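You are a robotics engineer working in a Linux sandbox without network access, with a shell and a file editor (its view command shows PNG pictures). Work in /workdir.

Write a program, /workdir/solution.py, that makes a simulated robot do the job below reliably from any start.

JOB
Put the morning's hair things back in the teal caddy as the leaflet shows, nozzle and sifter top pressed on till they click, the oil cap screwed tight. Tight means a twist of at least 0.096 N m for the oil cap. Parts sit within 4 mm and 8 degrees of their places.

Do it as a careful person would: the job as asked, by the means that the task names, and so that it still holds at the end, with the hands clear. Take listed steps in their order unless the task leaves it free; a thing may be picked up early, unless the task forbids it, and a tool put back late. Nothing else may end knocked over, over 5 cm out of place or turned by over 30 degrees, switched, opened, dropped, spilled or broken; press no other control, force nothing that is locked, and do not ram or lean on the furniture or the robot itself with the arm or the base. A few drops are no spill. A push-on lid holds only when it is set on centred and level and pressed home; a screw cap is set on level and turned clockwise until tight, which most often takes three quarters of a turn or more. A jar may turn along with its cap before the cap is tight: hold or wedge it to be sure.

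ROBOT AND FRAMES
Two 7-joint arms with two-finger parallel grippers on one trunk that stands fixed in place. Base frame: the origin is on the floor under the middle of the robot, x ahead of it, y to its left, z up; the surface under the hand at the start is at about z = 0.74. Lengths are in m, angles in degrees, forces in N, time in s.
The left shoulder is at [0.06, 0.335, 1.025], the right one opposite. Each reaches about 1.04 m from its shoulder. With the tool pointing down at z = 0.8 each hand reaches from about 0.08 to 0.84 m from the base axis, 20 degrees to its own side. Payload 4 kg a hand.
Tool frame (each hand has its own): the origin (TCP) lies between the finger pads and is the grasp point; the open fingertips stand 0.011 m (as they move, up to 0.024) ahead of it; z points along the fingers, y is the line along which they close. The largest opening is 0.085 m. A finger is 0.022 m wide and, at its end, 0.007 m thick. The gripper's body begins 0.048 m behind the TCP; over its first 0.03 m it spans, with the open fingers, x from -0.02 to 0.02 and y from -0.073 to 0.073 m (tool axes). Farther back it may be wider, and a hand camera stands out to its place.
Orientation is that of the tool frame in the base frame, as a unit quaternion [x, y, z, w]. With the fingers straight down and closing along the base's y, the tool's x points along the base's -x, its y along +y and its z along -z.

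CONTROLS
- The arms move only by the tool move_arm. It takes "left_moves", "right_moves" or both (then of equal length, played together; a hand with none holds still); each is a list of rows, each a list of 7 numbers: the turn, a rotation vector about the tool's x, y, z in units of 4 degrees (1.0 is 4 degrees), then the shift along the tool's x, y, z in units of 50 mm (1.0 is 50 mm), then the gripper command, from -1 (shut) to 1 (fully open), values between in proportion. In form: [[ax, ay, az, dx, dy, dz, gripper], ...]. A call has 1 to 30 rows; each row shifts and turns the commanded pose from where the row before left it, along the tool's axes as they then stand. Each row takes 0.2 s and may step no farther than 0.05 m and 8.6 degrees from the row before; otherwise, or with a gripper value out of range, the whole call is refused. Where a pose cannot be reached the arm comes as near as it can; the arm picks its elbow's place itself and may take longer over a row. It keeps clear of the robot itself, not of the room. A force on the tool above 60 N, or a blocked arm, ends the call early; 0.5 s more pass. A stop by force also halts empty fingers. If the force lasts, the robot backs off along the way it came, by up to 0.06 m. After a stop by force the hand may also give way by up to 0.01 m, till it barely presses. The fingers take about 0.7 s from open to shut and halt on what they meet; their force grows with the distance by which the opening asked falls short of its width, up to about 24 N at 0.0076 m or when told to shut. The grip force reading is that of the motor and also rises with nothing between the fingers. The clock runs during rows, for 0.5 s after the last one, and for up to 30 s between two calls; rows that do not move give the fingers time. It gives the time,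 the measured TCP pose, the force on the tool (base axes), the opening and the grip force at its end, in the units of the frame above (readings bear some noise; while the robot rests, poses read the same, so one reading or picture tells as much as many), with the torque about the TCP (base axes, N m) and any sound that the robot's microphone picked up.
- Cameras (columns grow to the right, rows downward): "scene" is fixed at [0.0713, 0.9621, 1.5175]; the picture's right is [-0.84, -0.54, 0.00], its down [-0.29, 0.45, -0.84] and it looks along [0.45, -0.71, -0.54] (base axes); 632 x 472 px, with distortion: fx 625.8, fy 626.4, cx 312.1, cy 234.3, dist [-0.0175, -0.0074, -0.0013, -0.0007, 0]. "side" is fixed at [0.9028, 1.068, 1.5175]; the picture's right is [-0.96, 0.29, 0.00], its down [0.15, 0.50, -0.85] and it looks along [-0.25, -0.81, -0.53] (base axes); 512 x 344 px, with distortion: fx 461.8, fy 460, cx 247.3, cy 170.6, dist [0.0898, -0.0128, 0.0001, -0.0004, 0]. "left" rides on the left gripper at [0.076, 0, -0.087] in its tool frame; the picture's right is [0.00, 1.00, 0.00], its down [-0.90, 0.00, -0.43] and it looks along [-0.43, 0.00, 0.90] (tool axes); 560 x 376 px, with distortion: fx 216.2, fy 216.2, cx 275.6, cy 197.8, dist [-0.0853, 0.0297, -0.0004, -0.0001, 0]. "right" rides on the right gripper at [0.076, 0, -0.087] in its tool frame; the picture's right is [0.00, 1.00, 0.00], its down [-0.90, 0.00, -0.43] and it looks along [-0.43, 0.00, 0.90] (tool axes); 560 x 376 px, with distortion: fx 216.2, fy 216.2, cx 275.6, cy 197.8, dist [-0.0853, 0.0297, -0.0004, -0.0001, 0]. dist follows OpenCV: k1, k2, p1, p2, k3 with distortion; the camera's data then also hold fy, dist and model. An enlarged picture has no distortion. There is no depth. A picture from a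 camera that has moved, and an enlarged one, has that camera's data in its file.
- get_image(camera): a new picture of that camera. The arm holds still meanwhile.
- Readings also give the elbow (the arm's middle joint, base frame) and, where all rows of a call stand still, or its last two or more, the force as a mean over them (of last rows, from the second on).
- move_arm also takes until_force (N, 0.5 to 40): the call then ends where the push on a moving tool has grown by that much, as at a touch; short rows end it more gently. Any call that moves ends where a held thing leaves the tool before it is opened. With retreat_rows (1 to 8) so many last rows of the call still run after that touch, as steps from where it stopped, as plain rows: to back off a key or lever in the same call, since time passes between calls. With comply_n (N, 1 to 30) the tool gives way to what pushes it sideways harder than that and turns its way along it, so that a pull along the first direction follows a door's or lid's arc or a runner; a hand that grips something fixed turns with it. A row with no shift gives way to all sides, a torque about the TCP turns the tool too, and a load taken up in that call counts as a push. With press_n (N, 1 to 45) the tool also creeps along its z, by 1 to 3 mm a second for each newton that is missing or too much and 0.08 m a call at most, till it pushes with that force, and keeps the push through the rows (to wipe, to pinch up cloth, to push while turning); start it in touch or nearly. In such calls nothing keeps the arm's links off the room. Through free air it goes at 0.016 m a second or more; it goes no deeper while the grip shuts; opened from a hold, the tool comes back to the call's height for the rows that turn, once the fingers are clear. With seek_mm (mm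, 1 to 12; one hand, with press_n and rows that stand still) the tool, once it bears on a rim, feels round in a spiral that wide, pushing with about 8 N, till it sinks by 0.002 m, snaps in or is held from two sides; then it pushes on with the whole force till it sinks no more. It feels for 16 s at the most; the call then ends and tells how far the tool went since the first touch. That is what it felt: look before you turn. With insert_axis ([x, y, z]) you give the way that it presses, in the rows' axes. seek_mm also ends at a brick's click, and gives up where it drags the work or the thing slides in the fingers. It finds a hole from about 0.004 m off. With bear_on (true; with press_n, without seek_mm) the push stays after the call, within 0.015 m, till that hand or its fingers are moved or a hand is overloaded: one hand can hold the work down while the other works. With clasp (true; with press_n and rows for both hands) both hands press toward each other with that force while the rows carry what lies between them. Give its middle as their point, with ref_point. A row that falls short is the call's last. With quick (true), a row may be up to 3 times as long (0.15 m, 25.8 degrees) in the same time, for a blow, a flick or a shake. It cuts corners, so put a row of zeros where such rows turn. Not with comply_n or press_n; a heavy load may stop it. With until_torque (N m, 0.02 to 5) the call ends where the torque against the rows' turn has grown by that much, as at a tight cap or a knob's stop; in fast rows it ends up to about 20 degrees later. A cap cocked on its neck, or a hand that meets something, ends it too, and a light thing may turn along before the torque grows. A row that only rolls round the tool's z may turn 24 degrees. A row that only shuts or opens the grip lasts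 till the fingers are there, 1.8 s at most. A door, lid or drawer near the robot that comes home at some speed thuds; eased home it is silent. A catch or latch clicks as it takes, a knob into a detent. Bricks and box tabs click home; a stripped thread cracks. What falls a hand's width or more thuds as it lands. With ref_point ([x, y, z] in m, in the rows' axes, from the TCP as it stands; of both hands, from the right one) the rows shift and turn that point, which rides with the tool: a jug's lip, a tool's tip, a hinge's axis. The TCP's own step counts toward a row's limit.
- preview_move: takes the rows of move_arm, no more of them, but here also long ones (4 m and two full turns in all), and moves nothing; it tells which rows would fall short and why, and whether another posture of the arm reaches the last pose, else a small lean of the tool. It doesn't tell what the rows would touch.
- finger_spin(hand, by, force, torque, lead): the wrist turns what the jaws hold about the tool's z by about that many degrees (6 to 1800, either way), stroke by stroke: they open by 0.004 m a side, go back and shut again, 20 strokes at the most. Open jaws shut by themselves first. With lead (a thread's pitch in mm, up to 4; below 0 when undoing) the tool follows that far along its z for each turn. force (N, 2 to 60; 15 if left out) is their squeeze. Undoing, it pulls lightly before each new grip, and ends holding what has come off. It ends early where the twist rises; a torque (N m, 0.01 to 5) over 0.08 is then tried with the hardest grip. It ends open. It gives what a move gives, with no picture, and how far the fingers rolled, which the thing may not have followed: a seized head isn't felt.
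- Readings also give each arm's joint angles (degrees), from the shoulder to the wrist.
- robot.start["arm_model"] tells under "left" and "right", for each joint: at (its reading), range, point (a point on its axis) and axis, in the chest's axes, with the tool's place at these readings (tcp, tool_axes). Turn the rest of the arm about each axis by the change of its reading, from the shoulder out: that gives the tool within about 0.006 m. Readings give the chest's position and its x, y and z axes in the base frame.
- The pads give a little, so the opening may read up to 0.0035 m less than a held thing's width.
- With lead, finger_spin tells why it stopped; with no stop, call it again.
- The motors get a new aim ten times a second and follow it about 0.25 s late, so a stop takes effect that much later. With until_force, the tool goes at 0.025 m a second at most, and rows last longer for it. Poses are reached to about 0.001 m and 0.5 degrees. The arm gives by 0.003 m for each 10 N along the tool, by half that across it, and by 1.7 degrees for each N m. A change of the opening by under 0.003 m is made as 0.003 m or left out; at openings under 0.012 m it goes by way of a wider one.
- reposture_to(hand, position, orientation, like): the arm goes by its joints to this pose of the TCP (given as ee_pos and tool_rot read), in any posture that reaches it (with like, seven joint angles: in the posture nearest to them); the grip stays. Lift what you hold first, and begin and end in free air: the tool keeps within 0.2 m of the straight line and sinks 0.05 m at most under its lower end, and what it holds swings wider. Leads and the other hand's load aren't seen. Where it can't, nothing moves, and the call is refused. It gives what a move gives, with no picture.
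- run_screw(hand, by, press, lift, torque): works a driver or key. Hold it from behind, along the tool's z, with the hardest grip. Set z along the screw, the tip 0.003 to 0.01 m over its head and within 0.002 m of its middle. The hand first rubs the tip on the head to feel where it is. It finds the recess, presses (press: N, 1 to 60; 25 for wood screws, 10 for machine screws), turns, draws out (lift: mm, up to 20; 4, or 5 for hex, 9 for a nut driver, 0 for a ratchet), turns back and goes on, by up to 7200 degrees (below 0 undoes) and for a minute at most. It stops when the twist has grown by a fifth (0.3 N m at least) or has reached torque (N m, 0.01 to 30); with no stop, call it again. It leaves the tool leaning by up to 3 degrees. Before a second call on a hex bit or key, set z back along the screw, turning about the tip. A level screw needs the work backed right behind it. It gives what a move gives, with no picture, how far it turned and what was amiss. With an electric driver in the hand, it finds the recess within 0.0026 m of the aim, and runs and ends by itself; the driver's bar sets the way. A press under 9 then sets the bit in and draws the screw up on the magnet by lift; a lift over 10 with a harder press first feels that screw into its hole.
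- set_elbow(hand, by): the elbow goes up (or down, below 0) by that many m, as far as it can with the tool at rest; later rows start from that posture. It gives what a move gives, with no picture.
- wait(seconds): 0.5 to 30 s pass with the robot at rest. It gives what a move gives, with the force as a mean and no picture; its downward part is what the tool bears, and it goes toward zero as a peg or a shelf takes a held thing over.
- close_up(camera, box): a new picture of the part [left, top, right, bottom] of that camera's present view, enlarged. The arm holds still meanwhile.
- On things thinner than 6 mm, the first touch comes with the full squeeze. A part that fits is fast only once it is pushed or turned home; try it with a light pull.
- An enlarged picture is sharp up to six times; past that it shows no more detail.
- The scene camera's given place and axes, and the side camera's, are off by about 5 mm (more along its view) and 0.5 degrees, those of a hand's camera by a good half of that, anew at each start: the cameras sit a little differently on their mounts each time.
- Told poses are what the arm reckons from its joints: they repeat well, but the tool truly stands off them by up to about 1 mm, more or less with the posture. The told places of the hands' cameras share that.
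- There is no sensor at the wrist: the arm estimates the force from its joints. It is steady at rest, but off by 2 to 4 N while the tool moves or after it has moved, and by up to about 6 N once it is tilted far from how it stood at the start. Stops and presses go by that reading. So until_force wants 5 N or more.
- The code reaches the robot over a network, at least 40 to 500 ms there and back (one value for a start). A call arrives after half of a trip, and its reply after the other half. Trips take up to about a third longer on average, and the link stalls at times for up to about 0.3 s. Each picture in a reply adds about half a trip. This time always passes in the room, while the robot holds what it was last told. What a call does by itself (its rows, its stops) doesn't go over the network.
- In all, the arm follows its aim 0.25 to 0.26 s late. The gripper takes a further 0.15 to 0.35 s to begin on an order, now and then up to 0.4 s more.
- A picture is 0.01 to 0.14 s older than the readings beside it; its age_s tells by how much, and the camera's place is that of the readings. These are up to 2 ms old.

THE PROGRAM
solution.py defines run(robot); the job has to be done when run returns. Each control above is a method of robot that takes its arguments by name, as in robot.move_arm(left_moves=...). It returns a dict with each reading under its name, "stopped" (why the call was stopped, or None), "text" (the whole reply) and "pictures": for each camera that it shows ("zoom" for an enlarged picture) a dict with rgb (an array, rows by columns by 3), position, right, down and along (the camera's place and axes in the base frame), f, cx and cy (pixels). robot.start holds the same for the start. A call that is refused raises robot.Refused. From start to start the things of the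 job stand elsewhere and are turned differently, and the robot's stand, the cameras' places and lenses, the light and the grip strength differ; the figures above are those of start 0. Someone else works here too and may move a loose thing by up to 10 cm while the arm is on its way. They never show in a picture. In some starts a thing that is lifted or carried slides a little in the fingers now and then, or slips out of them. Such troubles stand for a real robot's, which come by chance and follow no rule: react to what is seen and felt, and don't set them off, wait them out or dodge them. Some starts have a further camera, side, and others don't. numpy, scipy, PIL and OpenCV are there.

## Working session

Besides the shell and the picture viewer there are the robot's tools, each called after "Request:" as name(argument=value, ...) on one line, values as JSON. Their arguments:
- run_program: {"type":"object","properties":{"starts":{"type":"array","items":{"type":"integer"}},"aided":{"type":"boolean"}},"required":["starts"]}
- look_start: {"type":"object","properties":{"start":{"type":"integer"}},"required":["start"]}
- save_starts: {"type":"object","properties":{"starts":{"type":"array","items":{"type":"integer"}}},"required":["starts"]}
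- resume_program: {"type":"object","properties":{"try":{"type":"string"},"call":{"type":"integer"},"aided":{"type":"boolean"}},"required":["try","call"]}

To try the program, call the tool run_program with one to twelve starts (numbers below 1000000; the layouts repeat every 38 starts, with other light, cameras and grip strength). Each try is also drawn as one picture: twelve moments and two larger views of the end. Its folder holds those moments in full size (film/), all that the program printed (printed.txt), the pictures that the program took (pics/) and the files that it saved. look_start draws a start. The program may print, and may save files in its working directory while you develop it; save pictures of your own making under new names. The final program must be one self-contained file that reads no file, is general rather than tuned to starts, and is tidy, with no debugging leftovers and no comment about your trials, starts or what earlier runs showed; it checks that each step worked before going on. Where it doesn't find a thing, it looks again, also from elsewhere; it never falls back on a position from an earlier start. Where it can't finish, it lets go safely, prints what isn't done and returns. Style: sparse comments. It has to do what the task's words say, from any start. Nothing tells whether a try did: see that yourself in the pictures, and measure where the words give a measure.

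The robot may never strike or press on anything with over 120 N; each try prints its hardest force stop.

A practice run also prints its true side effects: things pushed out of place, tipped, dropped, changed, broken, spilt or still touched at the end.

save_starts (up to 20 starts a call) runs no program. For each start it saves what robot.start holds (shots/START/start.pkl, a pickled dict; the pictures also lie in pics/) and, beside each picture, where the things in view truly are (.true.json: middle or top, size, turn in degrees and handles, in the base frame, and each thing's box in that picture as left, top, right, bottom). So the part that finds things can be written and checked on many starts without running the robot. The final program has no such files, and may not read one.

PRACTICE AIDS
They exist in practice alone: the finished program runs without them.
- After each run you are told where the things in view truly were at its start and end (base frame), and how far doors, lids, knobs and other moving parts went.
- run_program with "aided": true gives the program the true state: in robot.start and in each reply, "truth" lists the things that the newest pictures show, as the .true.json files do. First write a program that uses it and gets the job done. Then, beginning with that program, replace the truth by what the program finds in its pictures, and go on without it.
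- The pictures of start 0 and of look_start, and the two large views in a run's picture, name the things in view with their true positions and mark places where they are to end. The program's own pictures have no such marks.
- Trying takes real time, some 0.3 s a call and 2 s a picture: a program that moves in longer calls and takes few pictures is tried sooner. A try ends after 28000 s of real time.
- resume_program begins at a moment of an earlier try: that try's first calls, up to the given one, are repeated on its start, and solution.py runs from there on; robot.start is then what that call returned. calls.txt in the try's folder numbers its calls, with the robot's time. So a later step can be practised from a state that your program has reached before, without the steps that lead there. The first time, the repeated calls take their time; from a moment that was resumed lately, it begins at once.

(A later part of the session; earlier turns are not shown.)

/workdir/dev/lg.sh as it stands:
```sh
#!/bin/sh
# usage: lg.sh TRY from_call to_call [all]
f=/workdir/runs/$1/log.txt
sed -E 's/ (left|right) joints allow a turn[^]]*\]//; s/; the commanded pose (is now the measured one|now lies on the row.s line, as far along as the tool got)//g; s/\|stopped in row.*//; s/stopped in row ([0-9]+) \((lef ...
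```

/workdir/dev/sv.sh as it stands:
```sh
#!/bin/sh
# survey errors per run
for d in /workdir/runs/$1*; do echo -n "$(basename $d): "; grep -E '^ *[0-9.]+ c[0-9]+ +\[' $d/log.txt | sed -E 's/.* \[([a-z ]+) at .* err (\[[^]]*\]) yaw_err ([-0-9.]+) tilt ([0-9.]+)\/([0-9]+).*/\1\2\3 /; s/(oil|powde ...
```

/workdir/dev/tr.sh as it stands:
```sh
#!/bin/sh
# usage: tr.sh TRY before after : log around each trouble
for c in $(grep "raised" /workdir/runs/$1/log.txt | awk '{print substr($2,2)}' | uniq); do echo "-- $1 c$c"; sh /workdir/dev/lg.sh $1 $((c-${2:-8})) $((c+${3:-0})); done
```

Request:
run_program(starts=[39,44,45,46,47,48,50,55,56,59,60,61], aided=true)

```text
start 39: the program ran to its end; ended at 571 s after 378 calls; force stops 0; side effects: none; picture: runs/022_start39/film.png
truly, at the start (base frame, m): hair care caddy middle [0.371, 0.223, 0.774], turned -165.0 degrees; coconut oil bottle middle [0.614, 0.058, 0.794], turned 90.0 degrees; powder shaker middle [0.67, -0.025, 0.798], turned -132.0 degrees; hair band jar middle [0.693, 0.171, 0.769], turned -42.0 degrees; small hairbrush middle [0.615, -0.122, 0.752], turned -100.0 degrees; wide-tooth comb middle [0.526, 0.461, 0.759], turned -78.0 degrees; dripper nozzle middle [0.537, 0.263, 0.754], turned 113.0 degrees; oil cap middle [0.464, 0.053, 0.762], turned 141.0 degrees; sifter top middle [0.664, -0.246, 0.75], turned 91.0 degrees; wooden rest middle [0.531, 0.439, 0.748], turned -78.0 degrees; medium heated roller middle [0.538, 0.61, 0.771], turned 90.0 degrees; heater lead middle [0.631, 0.575, 0.743]; large heated roller middle [0.608, 0.61, 0.771], turned 90.0 degrees; caddy leaflet middle [0.871, 0.157, 0.873], turned -89.0 degrees
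truly, at the end (base frame, m): hair care caddy middle [0.371, 0.223, 0.774], turned -165.0 degrees; coconut oil bottle middle [0.443, 0.273, 0.808], turned 12.0 degrees; powder shaker middle [0.284, 0.232, 0.812], turned -167.0 degrees; hair band jar middle [0.363, 0.256, 0.783], turned 152.0 degrees; small hairbrush middle [0.424, 0.198, 0.839], turned -165.0 degrees; wide-tooth comb middle [0.327, 0.168, 0.841], turned -165.0 degrees; dripper nozzle middle [0.443, 0.273, 0.869], turned 109.0 degrees; oil cap middle [0.443, 0.273, 0.867], turned 169.0 degrees; sifter top middle [0.284, 0.232, 0.869], turned 164.0 degrees
Everything is back in the caddy.
sim 571 s, real 914 s, calls 378

start 44: the program ran to its end; ended at 564 s after 415 calls; force stops 0; side effects: none; picture: runs/022_start44/film.png
truly, at the start (base frame, m): hair care caddy middle [0.661, 0.04, 0.774], turned -10.0 degrees; coconut oil bottle middle [0.697, 0.339, 0.794], turned 126.0 degrees; powder shaker middle [0.497, -0.164, 0.798], turned -34.0 degrees; hair band jar middle [0.471, 0.129, 0.769], turned 79.0 degrees; small hairbrush middle [0.645, -0.16, 0.752], turned -98.0 degrees; wide-tooth comb middle [0.548, 0.395, 0.759], turned -83.0 degrees; dripper nozzle middle [0.622, 0.276, 0.754], turned -48.0 degrees; oil cap middle [0.597, 0.206, 0.762], turned 53.0 degrees; sifter top middle [0.69, -0.249, 0.75], turned -96.0 degrees; wooden rest middle [0.551, 0.373, 0.748], turned -83.0 degrees; caddy leaflet middle [0.929, 0.128, 0.873], turned -88.0 degrees
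truly, at the end (base frame, m): hair care caddy middle [0.661, 0.042, 0.774], turned -12.0 degrees; coconut oil bottle middle [0.574, 0.03, 0.808], turned -14.0 degrees; powder shaker middle [0.735, -0.005, 0.812], turned -11.0 degrees; hair band jar middle [0.654, 0.008, 0.783], turned -23.0 degrees; small hairbrush middle [0.626, 0.088, 0.839], turned -12.0 degrees; wide-tooth comb middle [0.723, 0.071, 0.841], turned -12.0 degrees; dripper nozzle middle [0.574, 0.03, 0.87], turned -77.0 degrees; oil cap middle [0.574, 0.03, 0.867], turned 27.0 degrees; sifter top middle [0.735, -0.005, 0.869], turned -1.0 degrees
Trouble: the oil cap has not run down its thread.
Everything is back in the caddy.
sim 564 s, real 934 s, calls 415

start 45: the program ran to its end; ended at 622 s after 394 calls; force stops 0; side effects: none; picture: runs/022_start45/film.png
truly, at the start (base frame, m): hair care caddy middle [0.611, -0.098, 0.774], turned -97.0 degrees; coconut oil bottle middle [0.59, 0.102, 0.794], turned 179.0 degrees; powder shaker middle [0.469, -0.281, 0.798], turned -7.0 degrees; hair band jar middle [0.498, 0.09, 0.769], turned -27.0 degrees; small hairbrush middle [0.644, -0.284, 0.752], turned -91.0 degrees; wide-tooth comb middle [0.525, 0.271, 0.759], turned -97.0 degrees; dripper nozzle middle [0.74, 0.181, 0.754], turned -132.0 degrees; oil cap middle [0.489, -0.143, 0.762], turned -101.0 degrees; sifter top middle [0.747, -0.078, 0.75], turned 88.0 degrees; wooden rest middle [0.522, 0.249, 0.748], turned -97.0 degrees; medium heated roller middle [0.588, 0.41, 0.771], turned 90.0 degrees
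truly, at the end (base frame, m): hair care caddy middle [0.611, -0.098, 0.774], turned -97.0 degrees; coconut oil bottle middle [0.592, -0.013, 0.808], turned 81.0 degrees; powder shaker middle [0.571, -0.175, 0.812], turned -97.0 degrees; hair band jar middle [0.577, -0.094, 0.783], turned -94.0 degrees; small hairbrush middle [0.654, -0.058, 0.839], turned -98.0 degrees; wide-tooth comb middle [0.646, -0.159, 0.841], turned -97.0 degrees; oil cap middle [0.592, -0.013, 0.867], turned -64.0 degrees; sifter top middle [0.571, -0.175, 0.869], turned 59.0 degrees
Trouble: the sifter top is not where it was thought to be.
Everything is back in the caddy.
sim 622 s, real 1031 s, calls 394

start 46: the program ran to its end; ended at 522 s after 372 calls; force stops 0; side effects: none; picture: runs/022_start46/film.png
truly, at the start (base frame, m): hair care caddy middle [0.671, -0.028, 0.774], turned -90.0 degrees; coconut oil bottle middle [0.719, 0.204, 0.794], turned -134.0 degrees; powder shaker middle [0.711, -0.19, 0.798], turned -180.0 degrees; hair band jar middle [0.481, 0.084, 0.769], turned 178.0 degrees; small hairbrush middle [0.623, -0.295, 0.752], turned -99.0 degrees; wide-tooth comb middle [0.579, 0.255, 0.759], turned -114.0 degrees; dripper nozzle middle [0.589, 0.398, 0.754], turned -89.0 degrees; oil cap middle [0.539, 0.003, 0.762], turned -88.0 degrees; sifter top middle [0.51, -0.059, 0.75], turned 144.0 degrees; wooden rest middle [0.569, 0.235, 0.748], turned -114.0 degrees
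truly, at the end (base frame, m): hair care caddy middle [0.671, -0.028, 0.774], turned -90.0 degrees; coconut oil bottle middle [0.641, 0.054, 0.808], turned -92.0 degrees; powder shaker middle [0.641, -0.11, 0.812], turned -93.0 degrees; hair band jar middle [0.636, -0.029, 0.783], turned 103.0 degrees; small hairbrush middle [0.708, 0.017, 0.839], turned -90.0 degrees; wide-tooth comb middle [0.713, -0.083, 0.841], turned -90.0 degrees; dripper nozzle middle [0.641, 0.054, 0.87], turned -134.0 degrees; oil cap middle [0.641, 0.054, 0.867], turned -89.0 degrees; sifter top middle [0.641, -0.11, 0.869], turned 145.0 degrees
Everything is back in the caddy.
sim 522 s, real 895 s, calls 372

start 47: the program ran to its end; ended at 537 s after 379 calls; force stops 0; side effects: none; picture: runs/022_start47/film.png
truly, at the start (base frame, m): hair care caddy middle [0.659, 0.014, 0.774], turned -21.0 degrees; coconut oil bottle middle [0.5, 0.267, 0.794], turned -82.0 degrees; powder shaker middle [0.588, -0.403, 0.798], turned 58.0 degrees; hair band jar middle [0.4, -0.119, 0.769], turned -135.0 degrees; small hairbrush middle [0.627, -0.255, 0.752], turned -113.0 degrees; wide-tooth comb middle [0.63, 0.343, 0.759], turned -91.0 degrees; dripper nozzle middle [0.767, 0.247, 0.754], turned 169.0 degrees; oil cap middle [0.486, 0.089, 0.762], turned -21.0 degrees; sifter top middle [0.633, -0.14, 0.75], turned -92.0 degrees; wooden rest middle [0.629, 0.32, 0.748], turned -91.0 degrees; medium heated roller middle [0.588, 0.46, 0.771], turned 90.0 degrees; heater lead middle [0.681, 0.425, 0.743]; large heated roller middle [0.658, 0.46, 0.771], turned 90.0 degrees; caddy leaflet middle [0.925, -0.044, 0.873], turned -92.0 degrees
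truly, at the end (base frame, m): hair care caddy middle [0.659, 0.014, 0.774], turned -21.0 degrees; coconut oil bottle middle [0.571, 0.015, 0.808], turned 157.0 degrees; powder shaker middle [0.725, -0.042, 0.812], turned -21.0 degrees; hair band jar middle [0.646, -0.017, 0.783], turned -155.0 degrees; small hairbrush middle [0.63, 0.065, 0.839], turned -19.0 degrees; wide-tooth comb middle [0.725, 0.034, 0.841], turned -21.0 degrees; dripper nozzle middle [0.571, 0.015, 0.869], turned 134.0 degrees; oil cap middle [0.571, 0.015, 0.867], turned -42.0 degrees; sifter top middle [0.725, -0.042, 0.869], turned -24.0 degrees
Everything is back in the caddy.
sim 537 s, real 908 s, calls 379

start 48: the program ran to its end; ended at 520 s after 396 calls; force stops 0; side effects: none; picture: runs/022_start48/film.png
truly, at the start (base frame, m): hair care caddy middle [0.598, 0.023, 0.774], turned -29.0 degrees; coconut oil bottle middle [0.386, 0.073, 0.794], turned 10.0 degrees; powder shaker middle [0.683, -0.136, 0.798], turned 98.0 degrees; hair band jar middle [0.386, -0.047, 0.769], turned 69.0 degrees; small hairbrush middle [0.521, -0.259, 0.752], turned -112.0 degrees; wide-tooth comb middle [0.529, 0.364, 0.759], turned -95.0 degrees; dripper nozzle middle [0.527, 0.246, 0.754], turned 157.0 degrees; oil cap middle [0.641, 0.236, 0.762], turned -7.0 degrees; sifter top middle [0.505, -0.151, 0.75], turned 150.0 degrees; wooden rest middle [0.527, 0.341, 0.748], turned -95.0 degrees; caddy leaflet middle [0.874, 0.03, 0.873], turned -88.0 degrees
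truly, at the end (base frame, m): hair care caddy middle [0.598, 0.023, 0.774], turned -29.0 degrees; coconut oil bottle middle [0.512, 0.036, 0.808], turned -31.0 degrees; powder shaker middle [0.657, -0.042, 0.812], turned -28.0 degrees; hair band jar middle [0.582, -0.006, 0.783], turned 26.0 degrees; small hairbrush middle [0.576, 0.078, 0.839], turned -28.0 degrees; wide-tooth comb middle [0.668, 0.033, 0.841], turned -28.0 degrees; dripper nozzle middle [0.512, 0.036, 0.869], turned 126.0 degrees; oil cap middle [0.512, 0.036, 0.867], turned -35.0 degrees; sifter top middle [0.657, -0.042, 0.869], turned 165.0 degrees
Trouble: the nozzle is not where it was thought to be.
Everything is back in the caddy.
sim 520 s, real 898 s, calls 396

start 50: the program ran to its end; ended at 604 s after 381 calls; force stops 0; side effects: none; picture: runs/022_start50/film.png
truly, at the start (base frame, m): hair care caddy middle [0.496, 0.035, 0.774], turned 130.0 degrees; coconut oil bottle middle [0.663, 0.072, 0.794], turned 1.0 degrees; powder shaker middle [0.733, 0.125, 0.798], turned 19.0 degrees; hair band jar middle [0.714, -0.148, 0.769], turned 81.0 degrees; small hairbrush middle [0.733, -0.258, 0.752], turned -78.0 degrees; wide-tooth comb middle [0.708, 0.344, 0.759], turned -95.0 degrees; dripper nozzle middle [0.575, 0.289, 0.754], turned 162.0 degrees; oil cap middle [0.569, 0.232, 0.762], turned 179.0 degrees; sifter top middle [0.569, -0.213, 0.75], turned -40.0 degrees; wooden rest middle [0.705, 0.321, 0.748], turned -95.0 degrees; medium heated roller middle [0.588, 0.51, 0.771], turned 90.0 degrees; heater lead middle [0.681, 0.475, 0.743]; large heated roller middle [0.658, 0.51, 0.771], turned 90.0 degrees
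truly, at the end (base frame, m): hair care caddy middle [0.496, 0.035, 0.774], turned 130.0 degrees; coconut oil bottle middle [0.572, -0.008, 0.808], turned -52.0 degrees; powder shaker middle [0.467, 0.118, 0.812], turned 129.0 degrees; hair band jar middle [0.523, 0.058, 0.783], turned 121.0 degrees; small hairbrush middle [0.497, -0.023, 0.839], turned 131.0 degrees; wide-tooth comb middle [0.43, 0.051, 0.841], turned 129.0 degrees; dripper nozzle middle [0.572, -0.008, 0.869], turned 140.0 degrees; oil cap middle [0.572, -0.008, 0.867], turned 157.0 degrees; sifter top middle [0.467, 0.118, 0.869], turned 15.0 degrees
Everything is back in the caddy.
sim 604 s, real 935 s, calls 381

start 55: the program ran to its end; ended at 596 s after 420 calls; force stops 0; side effects: none; picture: runs/022_start55/film.png
truly, at the start (base frame, m): hair care caddy middle [0.538, 0.156, 0.774], turned -56.0 degrees; coconut oil bottle middle [0.721, 0.225, 0.794], turned 165.0 degrees; powder shaker middle [0.472, -0.127, 0.798], turned -17.0 degrees; hair band jar middle [0.74, -0.313, 0.769], turned 174.0 degrees; small hairbrush middle [0.678, -0.226, 0.752], turned -92.0 degrees; wide-tooth comb middle [0.667, 0.404, 0.759], turned -94.0 degrees; dripper nozzle middle [0.732, 0.292, 0.754], turned 66.0 degrees; oil cap middle [0.495, 0.36, 0.762], turned 170.0 degrees; sifter top middle [0.589, -0.127, 0.75], turned 117.0 degrees; wooden rest middle [0.665, 0.381, 0.748], turned -94.0 degrees; caddy leaflet middle [0.875, 0.075, 0.873], turned -92.0 degrees; medium heated roller middle [0.538, 0.56, 0.771], turned 90.0 degrees; heater lead middle [0.631, 0.525, 0.743]; large heated roller middle [0.608, 0.56, 0.771], turned 90.0 degrees
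truly, at the end (base frame, m): hair care caddy middle [0.538, 0.156, 0.774], turned -56.0 degrees; coconut oil bottle middle [0.467, 0.208, 0.808], turned 123.0 degrees; powder shaker middle [0.559, 0.071, 0.812], turned -56.0 degrees; hair band jar middle [0.509, 0.137, 0.783], turned 177.0 degrees; small hairbrush middle [0.544, 0.215, 0.839], turned -59.0 degrees; wide-tooth comb middle [0.604, 0.134, 0.841], turned -56.0 degrees; dripper nozzle middle [0.467, 0.208, 0.87], turned 53.0 degrees; oil cap middle [0.467, 0.208, 0.867], turned 143.0 degrees; sifter top middle [0.559, 0.071, 0.869], turned 152.0 degrees
Trouble: the nozzle is not where it was thought to be.
Everything is back in the caddy.
sim 596 s, real 1000 s, calls 420

start 56: the program ran to its end; ended at 606 s after 430 calls; force stops 0; side effects: none; picture: runs/022_start56/film.png
truly, at the start (base frame, m): hair care caddy middle [0.66, -0.047, 0.774], turned 97.0 degrees; coconut oil bottle middle [0.512, 0.031, 0.794], turned 53.0 degrees; powder shaker middle [0.782, 0.065, 0.798], turned 95.0 degrees; hair band jar middle [0.482, -0.053, 0.769], turned 165.0 degrees; small hairbrush middle [0.656, -0.341, 0.752], turned -98.0 degrees; wide-tooth comb middle [0.67, 0.25, 0.759], turned -123.0 degrees; dripper nozzle middle [0.517, -0.123, 0.754], turned -59.0 degrees; oil cap middle [0.791, -0.041, 0.762], turned 15.0 degrees; sifter top middle [0.747, -0.466, 0.75], turned -10.0 degrees; wooden rest middle [0.657, 0.231, 0.748], turned -123.0 degrees
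truly, at the end (base frame, m): hair care caddy middle [0.66, -0.047, 0.774], turned 97.0 degrees; coconut oil bottle middle [0.699, -0.125, 0.808], turned 95.0 degrees; powder shaker middle [0.681, 0.038, 0.812], turned 98.0 degrees; hair band jar middle [0.695, -0.043, 0.783], turned -173.0 degrees; small hairbrush middle [0.628, -0.095, 0.839], turned 96.0 degrees; wide-tooth comb middle [0.613, 0.003, 0.841], turned 96.0 degrees; oil cap middle [0.699, -0.125, 0.867], turned 21.0 degrees; sifter top middle [0.681, 0.038, 0.869], turned -3.0 degrees
Everything is back in the caddy.
sim 606 s, real 982 s, calls 430

start 59: the program ran to its end; ended at 579 s after 380 calls; force stops 0; side effects: none; picture: runs/022_start59/film.png
truly, at the start (base frame, m): hair care caddy middle [0.56, 0.102, 0.774], turned -83.0 degrees; coconut oil bottle middle [0.691, 0.227, 0.794], turned 111.0 degrees; powder shaker middle [0.688, -0.048, 0.798], turned 86.0 degrees; hair band jar middle [0.564, -0.204, 0.769], turned -47.0 degrees; small hairbrush middle [0.708, -0.191, 0.752], turned -88.0 degrees; wide-tooth comb middle [0.571, 0.382, 0.759], turned -73.0 degrees; dripper nozzle middle [0.43, 0.181, 0.754], turned -50.0 degrees; oil cap middle [0.392, 0.121, 0.762], turned -81.0 degrees; sifter top middle [0.446, -0.083, 0.75], turned 20.0 degrees; wooden rest middle [0.577, 0.36, 0.748], turned -73.0 degrees
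truly, at the end (base frame, m): hair care caddy middle [0.56, 0.102, 0.774], turned -84.0 degrees; coconut oil bottle middle [0.522, 0.181, 0.808], turned 94.0 degrees; powder shaker middle [0.54, 0.018, 0.812], turned -84.0 degrees; hair band jar middle [0.526, 0.099, 0.783], turned 139.0 degrees; small hairbrush middle [0.593, 0.15, 0.839], turned -84.0 degrees; wide-tooth comb middle [0.607, 0.053, 0.841], turned -85.0 degrees; dripper nozzle middle [0.522, 0.181, 0.869], turned -60.0 degrees; oil cap middle [0.522, 0.181, 0.867], turned -76.0 degrees; sifter top middle [0.54, 0.018, 0.869], turned 61.0 degrees
Everything is back in the caddy.
sim 578 s, real 952 s, calls 380

start 60: the program ran to its end; ended at 597 s after 403 calls; force stops 0; side effects: none; picture: runs/022_start60/film.png
truly, at the start (base frame, m): hair care caddy middle [0.644, 0.032, 0.774], turned -88.0 degrees; coconut oil bottle middle [0.512, 0.214, 0.794], turned -52.0 degrees; powder shaker middle [0.694, -0.21, 0.798], turned 160.0 degrees; hair band jar middle [0.503, -0.067, 0.769], turned 87.0 degrees; small hairbrush middle [0.532, -0.228, 0.752], turned -75.0 degrees; wide-tooth comb middle [0.68, 0.33, 0.759], turned -102.0 degrees; dripper nozzle middle [0.694, 0.196, 0.754], turned -134.0 degrees; oil cap middle [0.496, 0.005, 0.762], turned 64.0 degrees; sifter top middle [0.761, -0.017, 0.75], turned -173.0 degrees; wooden rest middle [0.675, 0.308, 0.748], turned -102.0 degrees; medium heated roller middle [0.588, 0.51, 0.771], turned 90.0 degrees; large heated roller middle [0.658, 0.51, 0.771], turned 90.0 degrees; heater lead middle [0.681, 0.475, 0.743]; small heated roller middle [0.728, 0.51, 0.771], turned 90.0 degrees; large heated roller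 middle [0.588, 0.58, 0.771], turned 90.0 degrees
truly, at the end (base frame, m): hair care caddy middle [0.644, 0.032, 0.774], turned -88.0 degrees; coconut oil bottle middle [0.611, 0.113, 0.808], turned -90.0 degrees; powder shaker middle [0.616, -0.051, 0.812], turned -86.0 degrees; hair band jar middle [0.61, 0.03, 0.783], turned 61.0 degrees; small hairbrush middle [0.679, 0.077, 0.839], turned -88.0 degrees; wide-tooth comb middle [0.687, -0.023, 0.841], turned -88.0 degrees; oil cap middle [0.611, 0.113, 0.867], turned 65.0 degrees; sifter top middle [0.616, -0.051, 0.869], turned -167.0 degrees
Trouble: the hair band jar is not where it was thought to be.
Everything is back in the caddy.
sim 597 s, real 989 s, calls 403

start 61: the program ran to its end; ended at 581 s after 380 calls; force stops 0; side effects: none; picture: runs/022_start61/film.png
truly, at the start (base frame, m): hair care caddy middle [0.5, -0.004, 0.774], turned 1.0 degrees; coconut oil bottle middle [0.724, 0.159, 0.794], turned -137.0 degrees; powder shaker middle [0.578, -0.219, 0.798], turned 17.0 degrees; hair band jar middle [0.725, -0.139, 0.769], turned -130.0 degrees; small hairbrush middle [0.485, -0.362, 0.752], turned -75.0 degrees; wide-tooth comb middle [0.5, 0.334, 0.759], turned -84.0 degrees; dripper nozzle middle [0.469, 0.174, 0.754], turned -96.0 degrees; oil cap middle [0.679, -0.043, 0.762], turned 143.0 degrees; sifter top middle [0.454, -0.17, 0.75], turned -103.0 degrees; wooden rest middle [0.502, 0.311, 0.748], turned -84.0 degrees; caddy leaflet middle [0.877, -0.03, 0.873], turned -90.0 degrees
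truly, at the end (base frame, m): hair care caddy middle [0.5, -0.004, 0.774], turned 1.0 degrees; coconut oil bottle middle [0.418, -0.035, 0.808], turned 180.0 degrees; powder shaker middle [0.582, -0.033, 0.812], turned 2.0 degrees; hair band jar middle [0.5, -0.037, 0.783], turned -144.0 degrees; small hairbrush middle [0.455, 0.032, 0.839], turned 1.0 degrees; wide-tooth comb middle [0.555, 0.04, 0.841], turned 1.0 degrees; dripper nozzle middle [0.418, -0.035, 0.869], turned -103.0 degrees; oil cap middle [0.418, -0.035, 0.867], turned 159.0 degrees; sifter top middle [0.582, -0.033, 0.869], turned -72.0 degrees; wooden rest middle [0.502, 0.311, 0.748], turned -84.0 degrees; medium heated roller middle [0.538, 0.46, 0.771], turned 90.0 degrees
Everything is back in the caddy.
sim 580 s, real 957 s, calls 380
```

```bash
cd /workdir; sh dev/tr.sh 022_start44 45 25 | cut -c1-170
```

```text
-- 022_start44 c179
c134 > left=1 -> [576.8 23.8 912.4] o=29.2 F=[-0.4 1.7 1.5] q=[31 46 2 62 -2 73 -50] 
c135 > left=1 -> [576.7 23.8 912.4] o=29.2 F=[-0.3 1.6 1.5] q=[31 46 2 62 -2 73 -50] 
c136 > left=4 until_force=7 -> [576.7 24. 908.1] o=29.2 F=[0.5 1.2 2.5] q=[31 46 2 62 -2 72 -50] STOP r3 touch
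c137 > left=1 -> [577.6 24. 912.6] o=29.2 F=[0.6 1.8 0.1] q=[31 46 2 62 -2 72 -50] 
c138 > left=4 until_force=7 -> [577.2 24.2 908.6] o=29.2 F=[2. 2.7 2.1] q=[31 46 2 62 -2 72 -50] STOP r3 touch
c139 > left=1 -> [576.9 24.8 912.9] o=29.2 F=[1.1 1.1 0.3] q=[31 46 2 62 -2 73 -50] 
c140 > left=4 until_force=7 -> [576.7 24.8 907.9] o=29.2 F=[0.5 1.8 2.8] q=[31 46 2 62 -2 72 -50] STOP r3 touch
c141 > left=1 -> [575.4 24.6 912.3] o=29.2 F=[1.1 2.2 0.3] q=[31 46 2 62 -2 72 -50] 
c142 > left=1 -> [575.6 24.7 912.5] o=29.2 F=[1.1 2.2 0.2] q=[31 46 2 62 -2 72 -50] 
c143 > left=4 until_force=7 -> [575.3 24.7 894.4] o=29.2 F=[1.5 1.9 5.3] q=[31 46 2 64 -2 70 -50] 
c144 > left=1 -> [575.3 24.8 894.5] o=44.8 F=[2.5 1.9 0.5] q=[31 46 2 64 -2 70 -50] 
c145 > left=3 -> [576.1 25.8 941.1] o=44.8 F=[1.1 0.8 -1.1] q=[31 44 2 60 -2 76 -50] 
c146 fit oil cap moved [-0.3 0.4 0. ] [0.5 -0.3 0.1] match [0.9] 081_oil_cap
c146 = check_seated 0.90 [oil cap at [574.9 23.5 872.5] err [0.9 -0.5 -0.5] yaw_err 0.0 tilt 0.0/0]
c146 screw oil cap 
c146 choose_arc oil cap 045_choose_arc
c146 = choose_arc (left,[0. 0. 43.4],195)
c147 > left=8 -> [575.3 23.9 941.8] o=59.9 F=[1.4 0.9 -0.4] q=[38 45 16 59 -12 78 -104] 
c148 fit oil bottle moved [-0.4 0.7 -0.1] [-0.1 -0. -1.8] match [0.96] 083_oil_bottle
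c149 fit oil cap moved [0.3 -0.3 -0.8] [0.7 0.3 0.4] match [0.92] 084_oil_cap
c149 = check_seated 0.04 [oil cap at [574.5 24.6 873.4] err [0.5 0.6 0.4] yaw_err 0.0 tilt 0.3/0]
c150 > left=5 until_force=8 -> [574.5 24.8 893.1] o=44.8 F=[1.5 -0.2 2.5] q=[38 47 15 65 -12 70 -102] 
c151 > left=1 -> [574.5 24.8 893.4] o=28.9 F=[1.5 -0.2 2.4] q=[38 47 15 65 -12 70 -102] 
c152 > left=1 -> [574.5 24.8 893.4] o=28.9 F=[1.4 -0.2 2.6] q=[38 47 15 65 -12 70 -102] 
c153 > left=23 until_torque=0.2 -> [574.6 25. 892.1] o=28.9 F=[-0.1 0.5 2.1] q=[18 50 -26 63 21 72 57] 
c154 > left=1 -> [575.1 24.8 891.9] o=44.8 F=[0.6 0. -0.5] q=[19 50 -26 64 21 72 58] 
c155 > left=23 -> [574.9 24.4 891.8] o=44.8 F=[0.8 0.3 0. ] q=[38 47 17 65 -13 70 -102] 
c156 > left=1 -> [574.7 24.3 891.5] o=28.9 F=[0.6 0.2 0.3] q=[38 47 17 65 -13 70 -102] 
c157 > left=23 until_torque=0.2 -> [574.2 24.6 890. ] o=28.9 F=[-0.9 0.6 0.7] q=[18 50 -27 64 21 71 57] 
c158 > left=1 -> [574.6 24.6 890.1] o=45.1 F=[0.3 0.5 0.6] q=[18 50 -27 64 21 71 57] 
c159 > left=23 -> [574.6 24.9 889.8] o=45.1 F=[-0.1 -0.3 -0.8] q=[38 47 16 65 -13 69 -102] 
c160 > left=1 -> [574.6 24.9 889.8] o=28.9 F=[-0.4 -0.2 -0.7] q=[38 47 16 65 -13 69 -102] 
c161 > left=23 until_torque=0.2 -> [574.4 24.9 888.3] o=28.9 F=[-0.8 0.2 -1.1] q=[18 50 -27 64 22 71 57] 
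c162 > left=1 -> [574.9 24.4 888.3] o=44.8 F=[-1.6 0.7 -0.5] q=[18 50 -27 64 22 70 57] 
c163 > left=23 -> [574.9 24.1 888.7] o=44.8 F=[1.8 4.1 0.1] q=[38 47 16 66 -12 69 -102] 
c164 > left=1 -> [574.7 24.2 888.9] o=28.9 F=[1.6 3.9 0.3] q=[38 47 16 66 -12 69 -102] 
c165 > left=23 until_torque=0.2 -> [575.1 24.6 888.8] o=28.9 F=[1.9 2.5 -1.5] q=[36 47 11 65 -8 69 -82] STOP r4 the torque grew by the amount asked
c166 > left=1 -> [574. 24. 888.8] o=28.9 F=[1.4 3.6 -2.1] q=[35 46 9 65 -7 68 -77] 
c167 > left=1 -> [574. 24.1 889.9] o=28.9 F=[1.9 2.5 -3.2] q=[34 46 8 65 -6 69 -70] 
c168 > left=1 -> [574.9 24.8 889.7] o=28.9 F=[0.7 1.4 -1.8] q=[33 47 6 65 -5 69 -64] 
c169 > left=1 -> [574.8 24.7 888.8] o=44.8 F=[0.7 1.4 -1.1] q=[33 47 6 65 -5 69 -64] 
c170 > left=6 -> [573.4 24.7 888.7] o=44.8 F=[1.1 2.2 0.4] q=[38 47 16 66 -12 69 -102] 
c171 > left=1 -> [574.4 24.5 888.5] o=44.8 F=[-0.4 2. 0. ] q=[38 47 16 66 -12 69 -102] 
c172 > left=1 -> [574.5 24.6 888.5] o=29.6 F=[-0.5 2.9 -0.2] q=[38 47 16 65 -13 70 -102] 
c173 > left=23 until_torque=0.2 -> [574.7 23.6 887.6] o=28.9 F=[0.5 1.5 0.6] q=[21 49 -20 64 16 70 36] STOP r21 the torque grew by the amount asked
c174 > left=1 -> [574.5 23.7 887.9] o=29.2 F=[-1.3 0. 0. ] q=[21 49 -22 64 17 70 42] 
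c175 > left=1 -> [574.2 24.2 888.2] o=29.6 F=[0.8 0.9 -1.2] q=[20 49 -23 64 19 70 48] 
c176 > left=1 -> [574.3 24.6 888.6] o=29.6 F=[-0.7 1.8 -1.1] q=[19 49 -25 64 20 71 55] 
c177 > left=1 -> [574.5 24.1 888.5] o=45.5 F=[1.9 3.1 -0.5] q=[19 50 -25 64 20 71 55] 
c178 > left=2 -> [574.7 24.3 937.7] o=45.1 F=[0.9 2.3 -0.2] q=[19 47 -26 60 19 77 56] 
c179 fit oil cap moved [-0.1 0.3 7. ] [-0.1 -0.2 -0. ] match [0.61] 085_oil_cap
c179 = check_seated 1.99 [oil cap at [574.6 24.5 867.5] err [0.6 -6.5 0.5] yaw_err 0.0 tilt 0.1/0]
c179 raised Trouble the oil cap has not run down its thread
c180 > left=1 -> [574.9 24.5 937.7] o=59.2 F=[0.7 2.1 0.2] q=[19 47 -26 59 19 77 56] 
c181 > left=4 -> [573.9 24.1 997.5] o=59.2 F=[1. 0.7 -0.9] q=[20 45 -26 52 18 86 58] 
c181 screw oil cap 
c181 choose_arc oil cap 049_choose_arc
c181 = choose_arc (left,[0. 0. 43.4],195)
c182 > left=24 -> [575. 24.2 942.6] o=59.6 F=[0.7 1.8 -1.1] q=[37 44 14 60 -10 76 -104] 
c183 fit oil bottle moved [-0.2 0.3 -0.1] [-0. -0.1 -2.5] match [0.86] 087_oil_bottle
c184 fit oil cap moved [0.6 2.4 -1.4] [0.4 0.1 0. ] match [0.93] 088_oil_cap
c184 = check_seated -6.44 [oil cap at [573.7 27.9 867.7] err [-0.3 -3.1 0.7] yaw_err 0.0 tilt 0.1/0]
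c185 > left=6 until_force=8 -> [573.7 27.7 888. ] o=45.1 F=[1.5 2.4 0.2] q=[36 46 13 66 -10 68 -101] 
c186 > left=1 -> [573.8 27.7 888.1] o=28.9 F=[1.3 2.1 0.4] q=[36 46 13 66 -10 68 -100] 
c187 > left=1 -> [573.7 27.8 888.1] o=28.9 F=[1.3 2.1 0.3] q=[36 46 13 66 -10 68 -100] 
c188 > left=23 until_torque=0.2 -> [573.7 28.6 888.8] o=28.9 F=[2.4 2.5 0.3] q=[36 46 12 66 -9 68 -97] STOP r2 the torque grew by the amount asked
c189 > left=1 -> [573.8 28.8 888.8] o=28.9 F=[1.1 3.1 0.7] q=[35 46 11 66 -8 68 -92] 
c190 > left=1 -> [572.7 27.2 888.7] o=29.6 F=[-1.3 4. 0. ] q=[34 46 9 66 -7 68 -85] 
c191 > left=1 -> [572.2 26.8 888.7] o=29.6 F=[-2.3 2.3 1.5] q=[34 46 7 66 -6 68 -79] 
c192 > left=1 -> [574.4 27.2 888.7] o=45.1 F=[-0.4 0.9 0.8] q=[34 46 7 66 -5 68 -78] 
c193 > left=2 -> [573.3 28.1 937.2] o=45.1 F=[1. 0.2 0. ] q=[34 44 7 61 -5 75 -78] 
c194 fit oil cap moved [0.7 2.1 -1. ] [0.3 -0.1 -0.8] match [0.9] 089_oil_cap
c194 = check_seated -5.99 [oil cap at [573.7 27.9 867.7] err [-0.3 -2.1 0.7] yaw_err 0.0 tilt 0.1/0]
c194 = screw None [oil cap at [573.7 27.9 867.7] err [-0.3 -2.1 0.7] yaw_err 0.0 tilt 0.1/0]
c194 = put None [oil cap at [573.7 27.9 867.7] err [-0.3 -2.1 0.7] yaw_err 0.0 tilt 0.1/0]
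c194 put powder shaker 
c194 find_front powder shaker 
c196 read_print powder shaker (View,View) 053_read_print
c196 = read_print None [powder shaker at [496. -165. 799.] err [-1. -1. 1.] yaw_err 40.0 tilt 0.0/0]
c197 > left=12 -> [331.6 342.6 1148.5] o=45.1 F=[-0.1 3.5 0.2] q=[16 -7 16 94 2 92 -80] 
c198 > left=1 -> [332.1 341.7 1148.7] o=45.1 F=[-0.9 3.5 0.3] q=[16 -7 16 94 2 92 -81] 
c199 > left=1 -> [331.5 341.4 1149.6] o=45.1 F=[-0.9 3.6 0.8] q=[16 -6 16 93 2 93 -81] 
c200 > right=8 -> [501.6 -196.2 912. ] o=85.1 F=[-1.4 -0.7 -2.2] q=[14 32 21 98 -39 66 -55] 
c203 fit powder shaker moved [0.7 0.3 -0.5] [0.1 0. 0. ] match [0.83] 090_powder_shaker
c203 fit powder shaker moved [0.7 0.6 -0.7] [0.2 0. 0. ] match [0.84] 091_powder_shaker
c203 = measure None [powder shaker at [496.7 -164.6 798.5] err [-0.3 -0.6 0.5] yaw_err 40.0 tilt 0.1/0]
c203 read_print powder shaker (View) 056_read_print
c203 = read_print None [powder shaker at [496.7 -164.6 798.5] err [-0.3 -0.6 0.5] yaw_err -0.6 tilt 0.1/0]
c204 > right=3 -> [388.3 -158.5 913.6] o=85.1 F=[-0.7 0.5 -2.2] q=[21 19 19 118 -40 54 -56] 
```

```bash
cd /workdir && sh dev/sv.sh 022; for s in 45 48 55 60; do sh dev/tr.sh 022_start$s 0 0 | cut -c1-150 | grep -v "^c[0-9]* >" | head -4;  sh dev/tr.sh 022_start$s 0 12 | grep "= find_again"; done
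```

```text
022_start39: caddy[0 0 1]0 rest[0 0 -5 ]0 bottle[1 0 0 ]-85 nozzle[1 0 0]0 cap[1 -1 0 ]0 shaker[0 0 1 ]132 sifter top[1 -2 0 ]0 jar[3 -2 0 ]0 hairbrush[1 -2 0]0 comb[3 0 0 ]0 
022_start44: caddy[0 -1 1]0 rest[0 0 -5 ]0 bottle[1 0 0 ]84 nozzle[0 0 0]0 cap[0 0 0 ]0 shaker[-1 -1 1]34 sifter top[0 -1 0 ]0 jar[0 -1 0 ]0 hairbrush[1 0 0]0 comb[2 0 0 ]-1 
022_start45: caddy[0 0 1]0 rest[0 0 -5 ]0 bottle[0 0 0 ]88 nozzle[1 0 0]0 cap[0 -1 0 ]0 shaker[-1 0 1 ]7 sifter top[0 -1 0 ]0 jar[1 0 0 ]0 hairbrush[0 -2 0]0 comb[1 -1 0 ]0 
022_start46: caddy[0 -1 1]0 rest[0 0 -5 ]0 bottle[0 0 0 ]-2 nozzle[-1 -1 0]0 cap[0 -1 0 ]0 shaker[0 0 1 ]-180 sifter top[0 -1 0 ]0 jar[0 0 0 ]0 hairbrush[0 -1 0]0 comb[0 -1 0 ]-1 
022_start47: caddy[0 0 1]0 rest[0 0 -5 ]0 bottle[0 -1 0 ]-87 nozzle[0 0 0]0 cap[0 -1 0 ]0 shaker[1 0 1 ]-58 sifter top[0 0 0 ]0 jar[0 0 0 ]0 hairbrush[1 0 0]0 comb[0 0 0 ]-1 
022_start48: caddy[0 1 1]0 rest[0 0 -5 ]0 bottle[0 -2 0 ]0 nozzle[0 0 0]0 cap[0 1 0 ]0 shaker[0 1 1 ]-98 sifter top[0 0 0 ]0 jar[0 -2 0 ]0 hairbrush[2 0 0]0 comb[0 0 0 ]0 
022_start50: caddy[0 1 1]0 rest[0 1 -5 ]0 bottle[1 0 0 ]-1 nozzle[0 0 0]0 cap[0 0 0 ]0 shaker[0 1 1]-19 sifter top[0 0 0 ]0 jar[1 0 0 ]0 hairbrush[2 1 0]0 comb[0 0 0 ]-1 
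022_start55: caddy[0 0 1]0 rest[1 0 -5 ]0 bottle[0 0 0 ]4 nozzle[0 -1 0]0 cap[1 0 0 ]0 shaker[0 0 1 ]17 sifter top[0 0 0 ]0 jar[0 0 0 ]0 hairbrush[2 -1 0]0 comb[3 -1 0 ]-1 
022_start56: caddy[0 0 1]0 rest[3 2 -5 ]0 bottle[0 0 0 ]0 nozzle[0 0 0]0 cap[2 0 0 ]0 shaker[2 0 1 ]-95 sifter top[2 -2 0 ]0 jar[1 0 0 ]0 hairbrush[1 -1 0]0 comb[2 1 0 ]0 
022_start59: caddy[0 0 1]0 rest[1 0 -5 ]0 bottle[1 0 0 ]-87 nozzle[0 -1 0]0 cap[0 0 0 ]0 shaker[0 -1 1 ]-86 sifter top[0 0 0 ]0 jar[1 -1 0 ]0 hairbrush[4 -2 0]0 comb[3 0 0 ]-1 
022_start60: caddy[0 0 1]0 rest[0 0 -5]0 bottle[0 0 0 ]88 nozzle[0 0 0]0 cap[0 0 0 ]0 shaker[0 0 1]-160 sifter top[0 0 0 ]0 jar[0 0 0 ]0 hairbrush[2 0 0]0 comb[1 0 0 ]-1 
022_start61: caddy[0 0 1]0 rest[0 1 -5 ]0 bottle[1 0 0 ]0 nozzle[0 1 0]0 cap[1 -1 0 ]0 shaker[0 0 1 ]-17 sifter top[0 0 0 ]0 jar[3 0 0 ]0 hairbrush[1 -1 0]-1 comb[0 0 0 ]-1 
-- 022_start45 c221
c221 fit sifter top moved [-0.1 -0.1 0.2] [0. 0. -0.] match [0.97, 0.0] 107_sifter_top
c221 fit sifter top moved [-0.2 -0.1 0.3] [0.2 0.1 -0. ] match [0.98, 0.0] 108_sifter_top
c221 fit sifter top moved [-0.2 -0.1 0.2] [0.1 0. -0. ] match [0.97, 0.0] 109_sifter_top
c228 = find_again None [sifter top at [721.9 -145.3 750. ] err [-1.1 0.7 0. ] yaw_err 0.0 tilt 0.0/0]
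-- 022_start48 c81
c81 fit nozzle moved [-0. 0. 0.] [-0. -0. 0.] match [0.82, 0.01] 050_nozzle
c81 fit nozzle moved [-0.1 0.1 0.3] [-0.7 -1.2 0. ] match [0.91, 0.0] 051_nozzle
c81 fit nozzle moved [0. 0. 0.] [-0. -0. 0.] match [0.83, 0.01] 052_nozzle
c88 = find_again None [nozzle at [468.2 256.6 754.5] err [0.2 -1.4 0.5] yaw_err 0.0 tilt 0.0/0]
-- 022_start55 c82
c82 fit nozzle moved [0. 0. 0.1] [0. -0. -0.] match [0.99, 0.0] 050_nozzle
c82 fit nozzle moved [0. -0. 0.4] [0.4 -0.2 -0. ] match [0.97, 0.0] 051_nozzle
c82 fit nozzle moved [0. 0. 0.1] [0. -0. -0.] match [0.98, 0.0] 052_nozzle
c89 = find_again None [nozzle at [632.7 280.4 754.5] err [-0.3 0.4 0.5] yaw_err 0.0 tilt 0.0/0]
-- 022_start60 c261
c261 fit hair band jar moved [-0. -0. 0.1] [-0. 0. -0.] match [0.83, 0.09] 128_hair_band_jar
c261 fit hair band jar moved [0.2 1. 0.1] [2.3 -0.4 0. ] match [0.84, 0.1] 129_hair_band_jar
c261 fit hair band jar moved [-0. -0. 0.1] [0. 0. -0.] match [0.83, 0.09] 130_hair_band_jar
c268 = find_again None [hair band jar at [478.6 17.4 769. ] err [0.6 0.4 0. ] yaw_err 0.0 tilt 0.0/0]
```

```bash
cd /workdir && sh dev/lg.sh 022_start44 150 193 all | grep "> left" | sed -E 's/q=\[.* (-?[0-9]+)\]/q7=\1/' | cut -c1-130
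```

```text
c150 > left=5 until_force=8 -> [574.5 24.8 893.1] o=44.8 F=[1.5 -0.2 2.5] Tz=0.19 q7=-102 
c151 > left=1 -> [574.5 24.8 893.4] o=28.9 F=[1.5 -0.2 2.4] Tz=0.20 q7=-102 
c152 > left=1 -> [574.5 24.8 893.4] o=28.9 F=[1.4 -0.2 2.6] Tz=0.19 q7=-102 
c153 > left=23 until_torque=0.2 -> [574.6 25. 892.1] o=28.9 F=[-0.1 0.5 2.1] Tz=0.16 q7=57 
c154 > left=1 -> [575.1 24.8 891.9] o=44.8 F=[0.6 0. -0.5] Tz=0.24 q7=58 
c155 > left=23 -> [574.9 24.4 891.8] o=44.8 F=[0.8 0.3 0. ] Tz=0.09 q7=-102 
c156 > left=1 -> [574.7 24.3 891.5] o=28.9 F=[0.6 0.2 0.3] Tz=0.13 q7=-102 
c157 > left=23 until_torque=0.2 -> [574.2 24.6 890. ] o=28.9 F=[-0.9 0.6 0.7] Tz=0.15 q7=57 
c158 > left=1 -> [574.6 24.6 890.1] o=45.1 F=[0.3 0.5 0.6] Tz=0.17 q7=57 
c159 > left=23 -> [574.6 24.9 889.8] o=45.1 F=[-0.1 -0.3 -0.8] Tz=0.15 q7=-102 
c160 > left=1 -> [574.6 24.9 889.8] o=28.9 F=[-0.4 -0.2 -0.7] Tz=0.12 q7=-102 
c161 > left=23 until_torque=0.2 -> [574.4 24.9 888.3] o=28.9 F=[-0.8 0.2 -1.1] Tz=0.17 q7=57 
c162 > left=1 -> [574.9 24.4 888.3] o=44.8 F=[-1.6 0.7 -0.5] Tz=0.23 q7=57 
c163 > left=23 -> [574.9 24.1 888.7] o=44.8 F=[1.8 4.1 0.1] Tz=0.05 q7=-102 
c164 > left=1 -> [574.7 24.2 888.9] o=28.9 F=[1.6 3.9 0.3] Tz=0.05 q7=-102 
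c165 > left=23 until_torque=0.2 -> [575.1 24.6 888.8] o=28.9 F=[1.9 2.5 -1.5] Tz=0.10 q7=-82 STOP r4 the torque grew by the amount
c166 > left=1 -> [574. 24. 888.8] o=28.9 F=[1.4 3.6 -2.1] Tz=0.07 q7=-77 
c167 > left=1 -> [574. 24.1 889.9] o=28.9 F=[1.9 2.5 -3.2] Tz=0.16 q7=-70 
c168 > left=1 -> [574.9 24.8 889.7] o=28.9 F=[0.7 1.4 -1.8] Tz=0.16 q7=-64 
c169 > left=1 -> [574.8 24.7 888.8] o=44.8 F=[0.7 1.4 -1.1] Tz=0.17 q7=-64 
c170 > left=6 -> [573.4 24.7 888.7] o=44.8 F=[1.1 2.2 0.4] Tz=0.15 q7=-102 
c171 > left=1 -> [574.4 24.5 888.5] o=44.8 F=[-0.4 2. 0. ] Tz=0.13 q7=-102 
c172 > left=1 -> [574.5 24.6 888.5] o=29.6 F=[-0.5 2.9 -0.2] Tz=0.26 q7=-102 
c173 > left=23 until_torque=0.2 -> [574.7 23.6 887.6] o=28.9 F=[0.5 1.5 0.6] Tz=0.31 q7=36 STOP r21 the torque grew by the amount 
c174 > left=1 -> [574.5 23.7 887.9] o=29.2 F=[-1.3 0. 0. ] Tz=0.63 q7=42 
c175 > left=1 -> [574.2 24.2 888.2] o=29.6 F=[0.8 0.9 -1.2] Tz=0.49 q7=48 
c176 > left=1 -> [574.3 24.6 888.6] o=29.6 F=[-0.7 1.8 -1.1] Tz=0.52 q7=55 
c177 > left=1 -> [574.5 24.1 888.5] o=45.5 F=[1.9 3.1 -0.5] Tz=0.13 q7=55 
c178 > left=2 -> [574.7 24.3 937.7] o=45.1 F=[0.9 2.3 -0.2] Tz=0.18 q7=56 
c180 > left=1 -> [574.9 24.5 937.7] o=59.2 F=[0.7 2.1 0.2] Tz=0.19 q7=56 
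c181 > left=4 -> [573.9 24.1 997.5] o=59.2 F=[1. 0.7 -0.9] Tz=0.29 q7=58 
c182 > left=24 -> [575. 24.2 942.6] o=59.6 F=[0.7 1.8 -1.1] Tz=0.20 q7=-104 
c185 > left=6 until_force=8 -> [573.7 27.7 888. ] o=45.1 F=[1.5 2.4 0.2] Tz=0.22 q7=-101 
c186 > left=1 -> [573.8 27.7 888.1] o=28.9 F=[1.3 2.1 0.4] Tz=0.24 q7=-100 
c187 > left=1 -> [573.7 27.8 888.1] o=28.9 F=[1.3 2.1 0.3] Tz=0.24 q7=-100 
c188 > left=23 until_torque=0.2 -> [573.7 28.6 888.8] o=28.9 F=[2.4 2.5 0.3] Tz=0.14 q7=-97 STOP r2 the torque grew by the amount 
c189 > left=1 -> [573.8 28.8 888.8] o=28.9 F=[1.1 3.1 0.7] Tz=0.87 q7=-92 
c190 > left=1 -> [572.7 27.2 888.7] o=29.6 F=[-1.3 4. 0. ] Tz=0.68 q7=-85 
c191 > left=1 -> [572.2 26.8 888.7] o=29.6 F=[-2.3 2.3 1.5] Tz=0.60 q7=-79 
c192 > left=1 -> [574.4 27.2 888.7] o=45.1 F=[-0.4 0.9 0.8] Tz=0.23 q7=-78 
c193 > left=2 -> [573.3 28.1 937.2] o=45.1 F=[1. 0.2 0. ] Tz=0.24 q7=-78 
```

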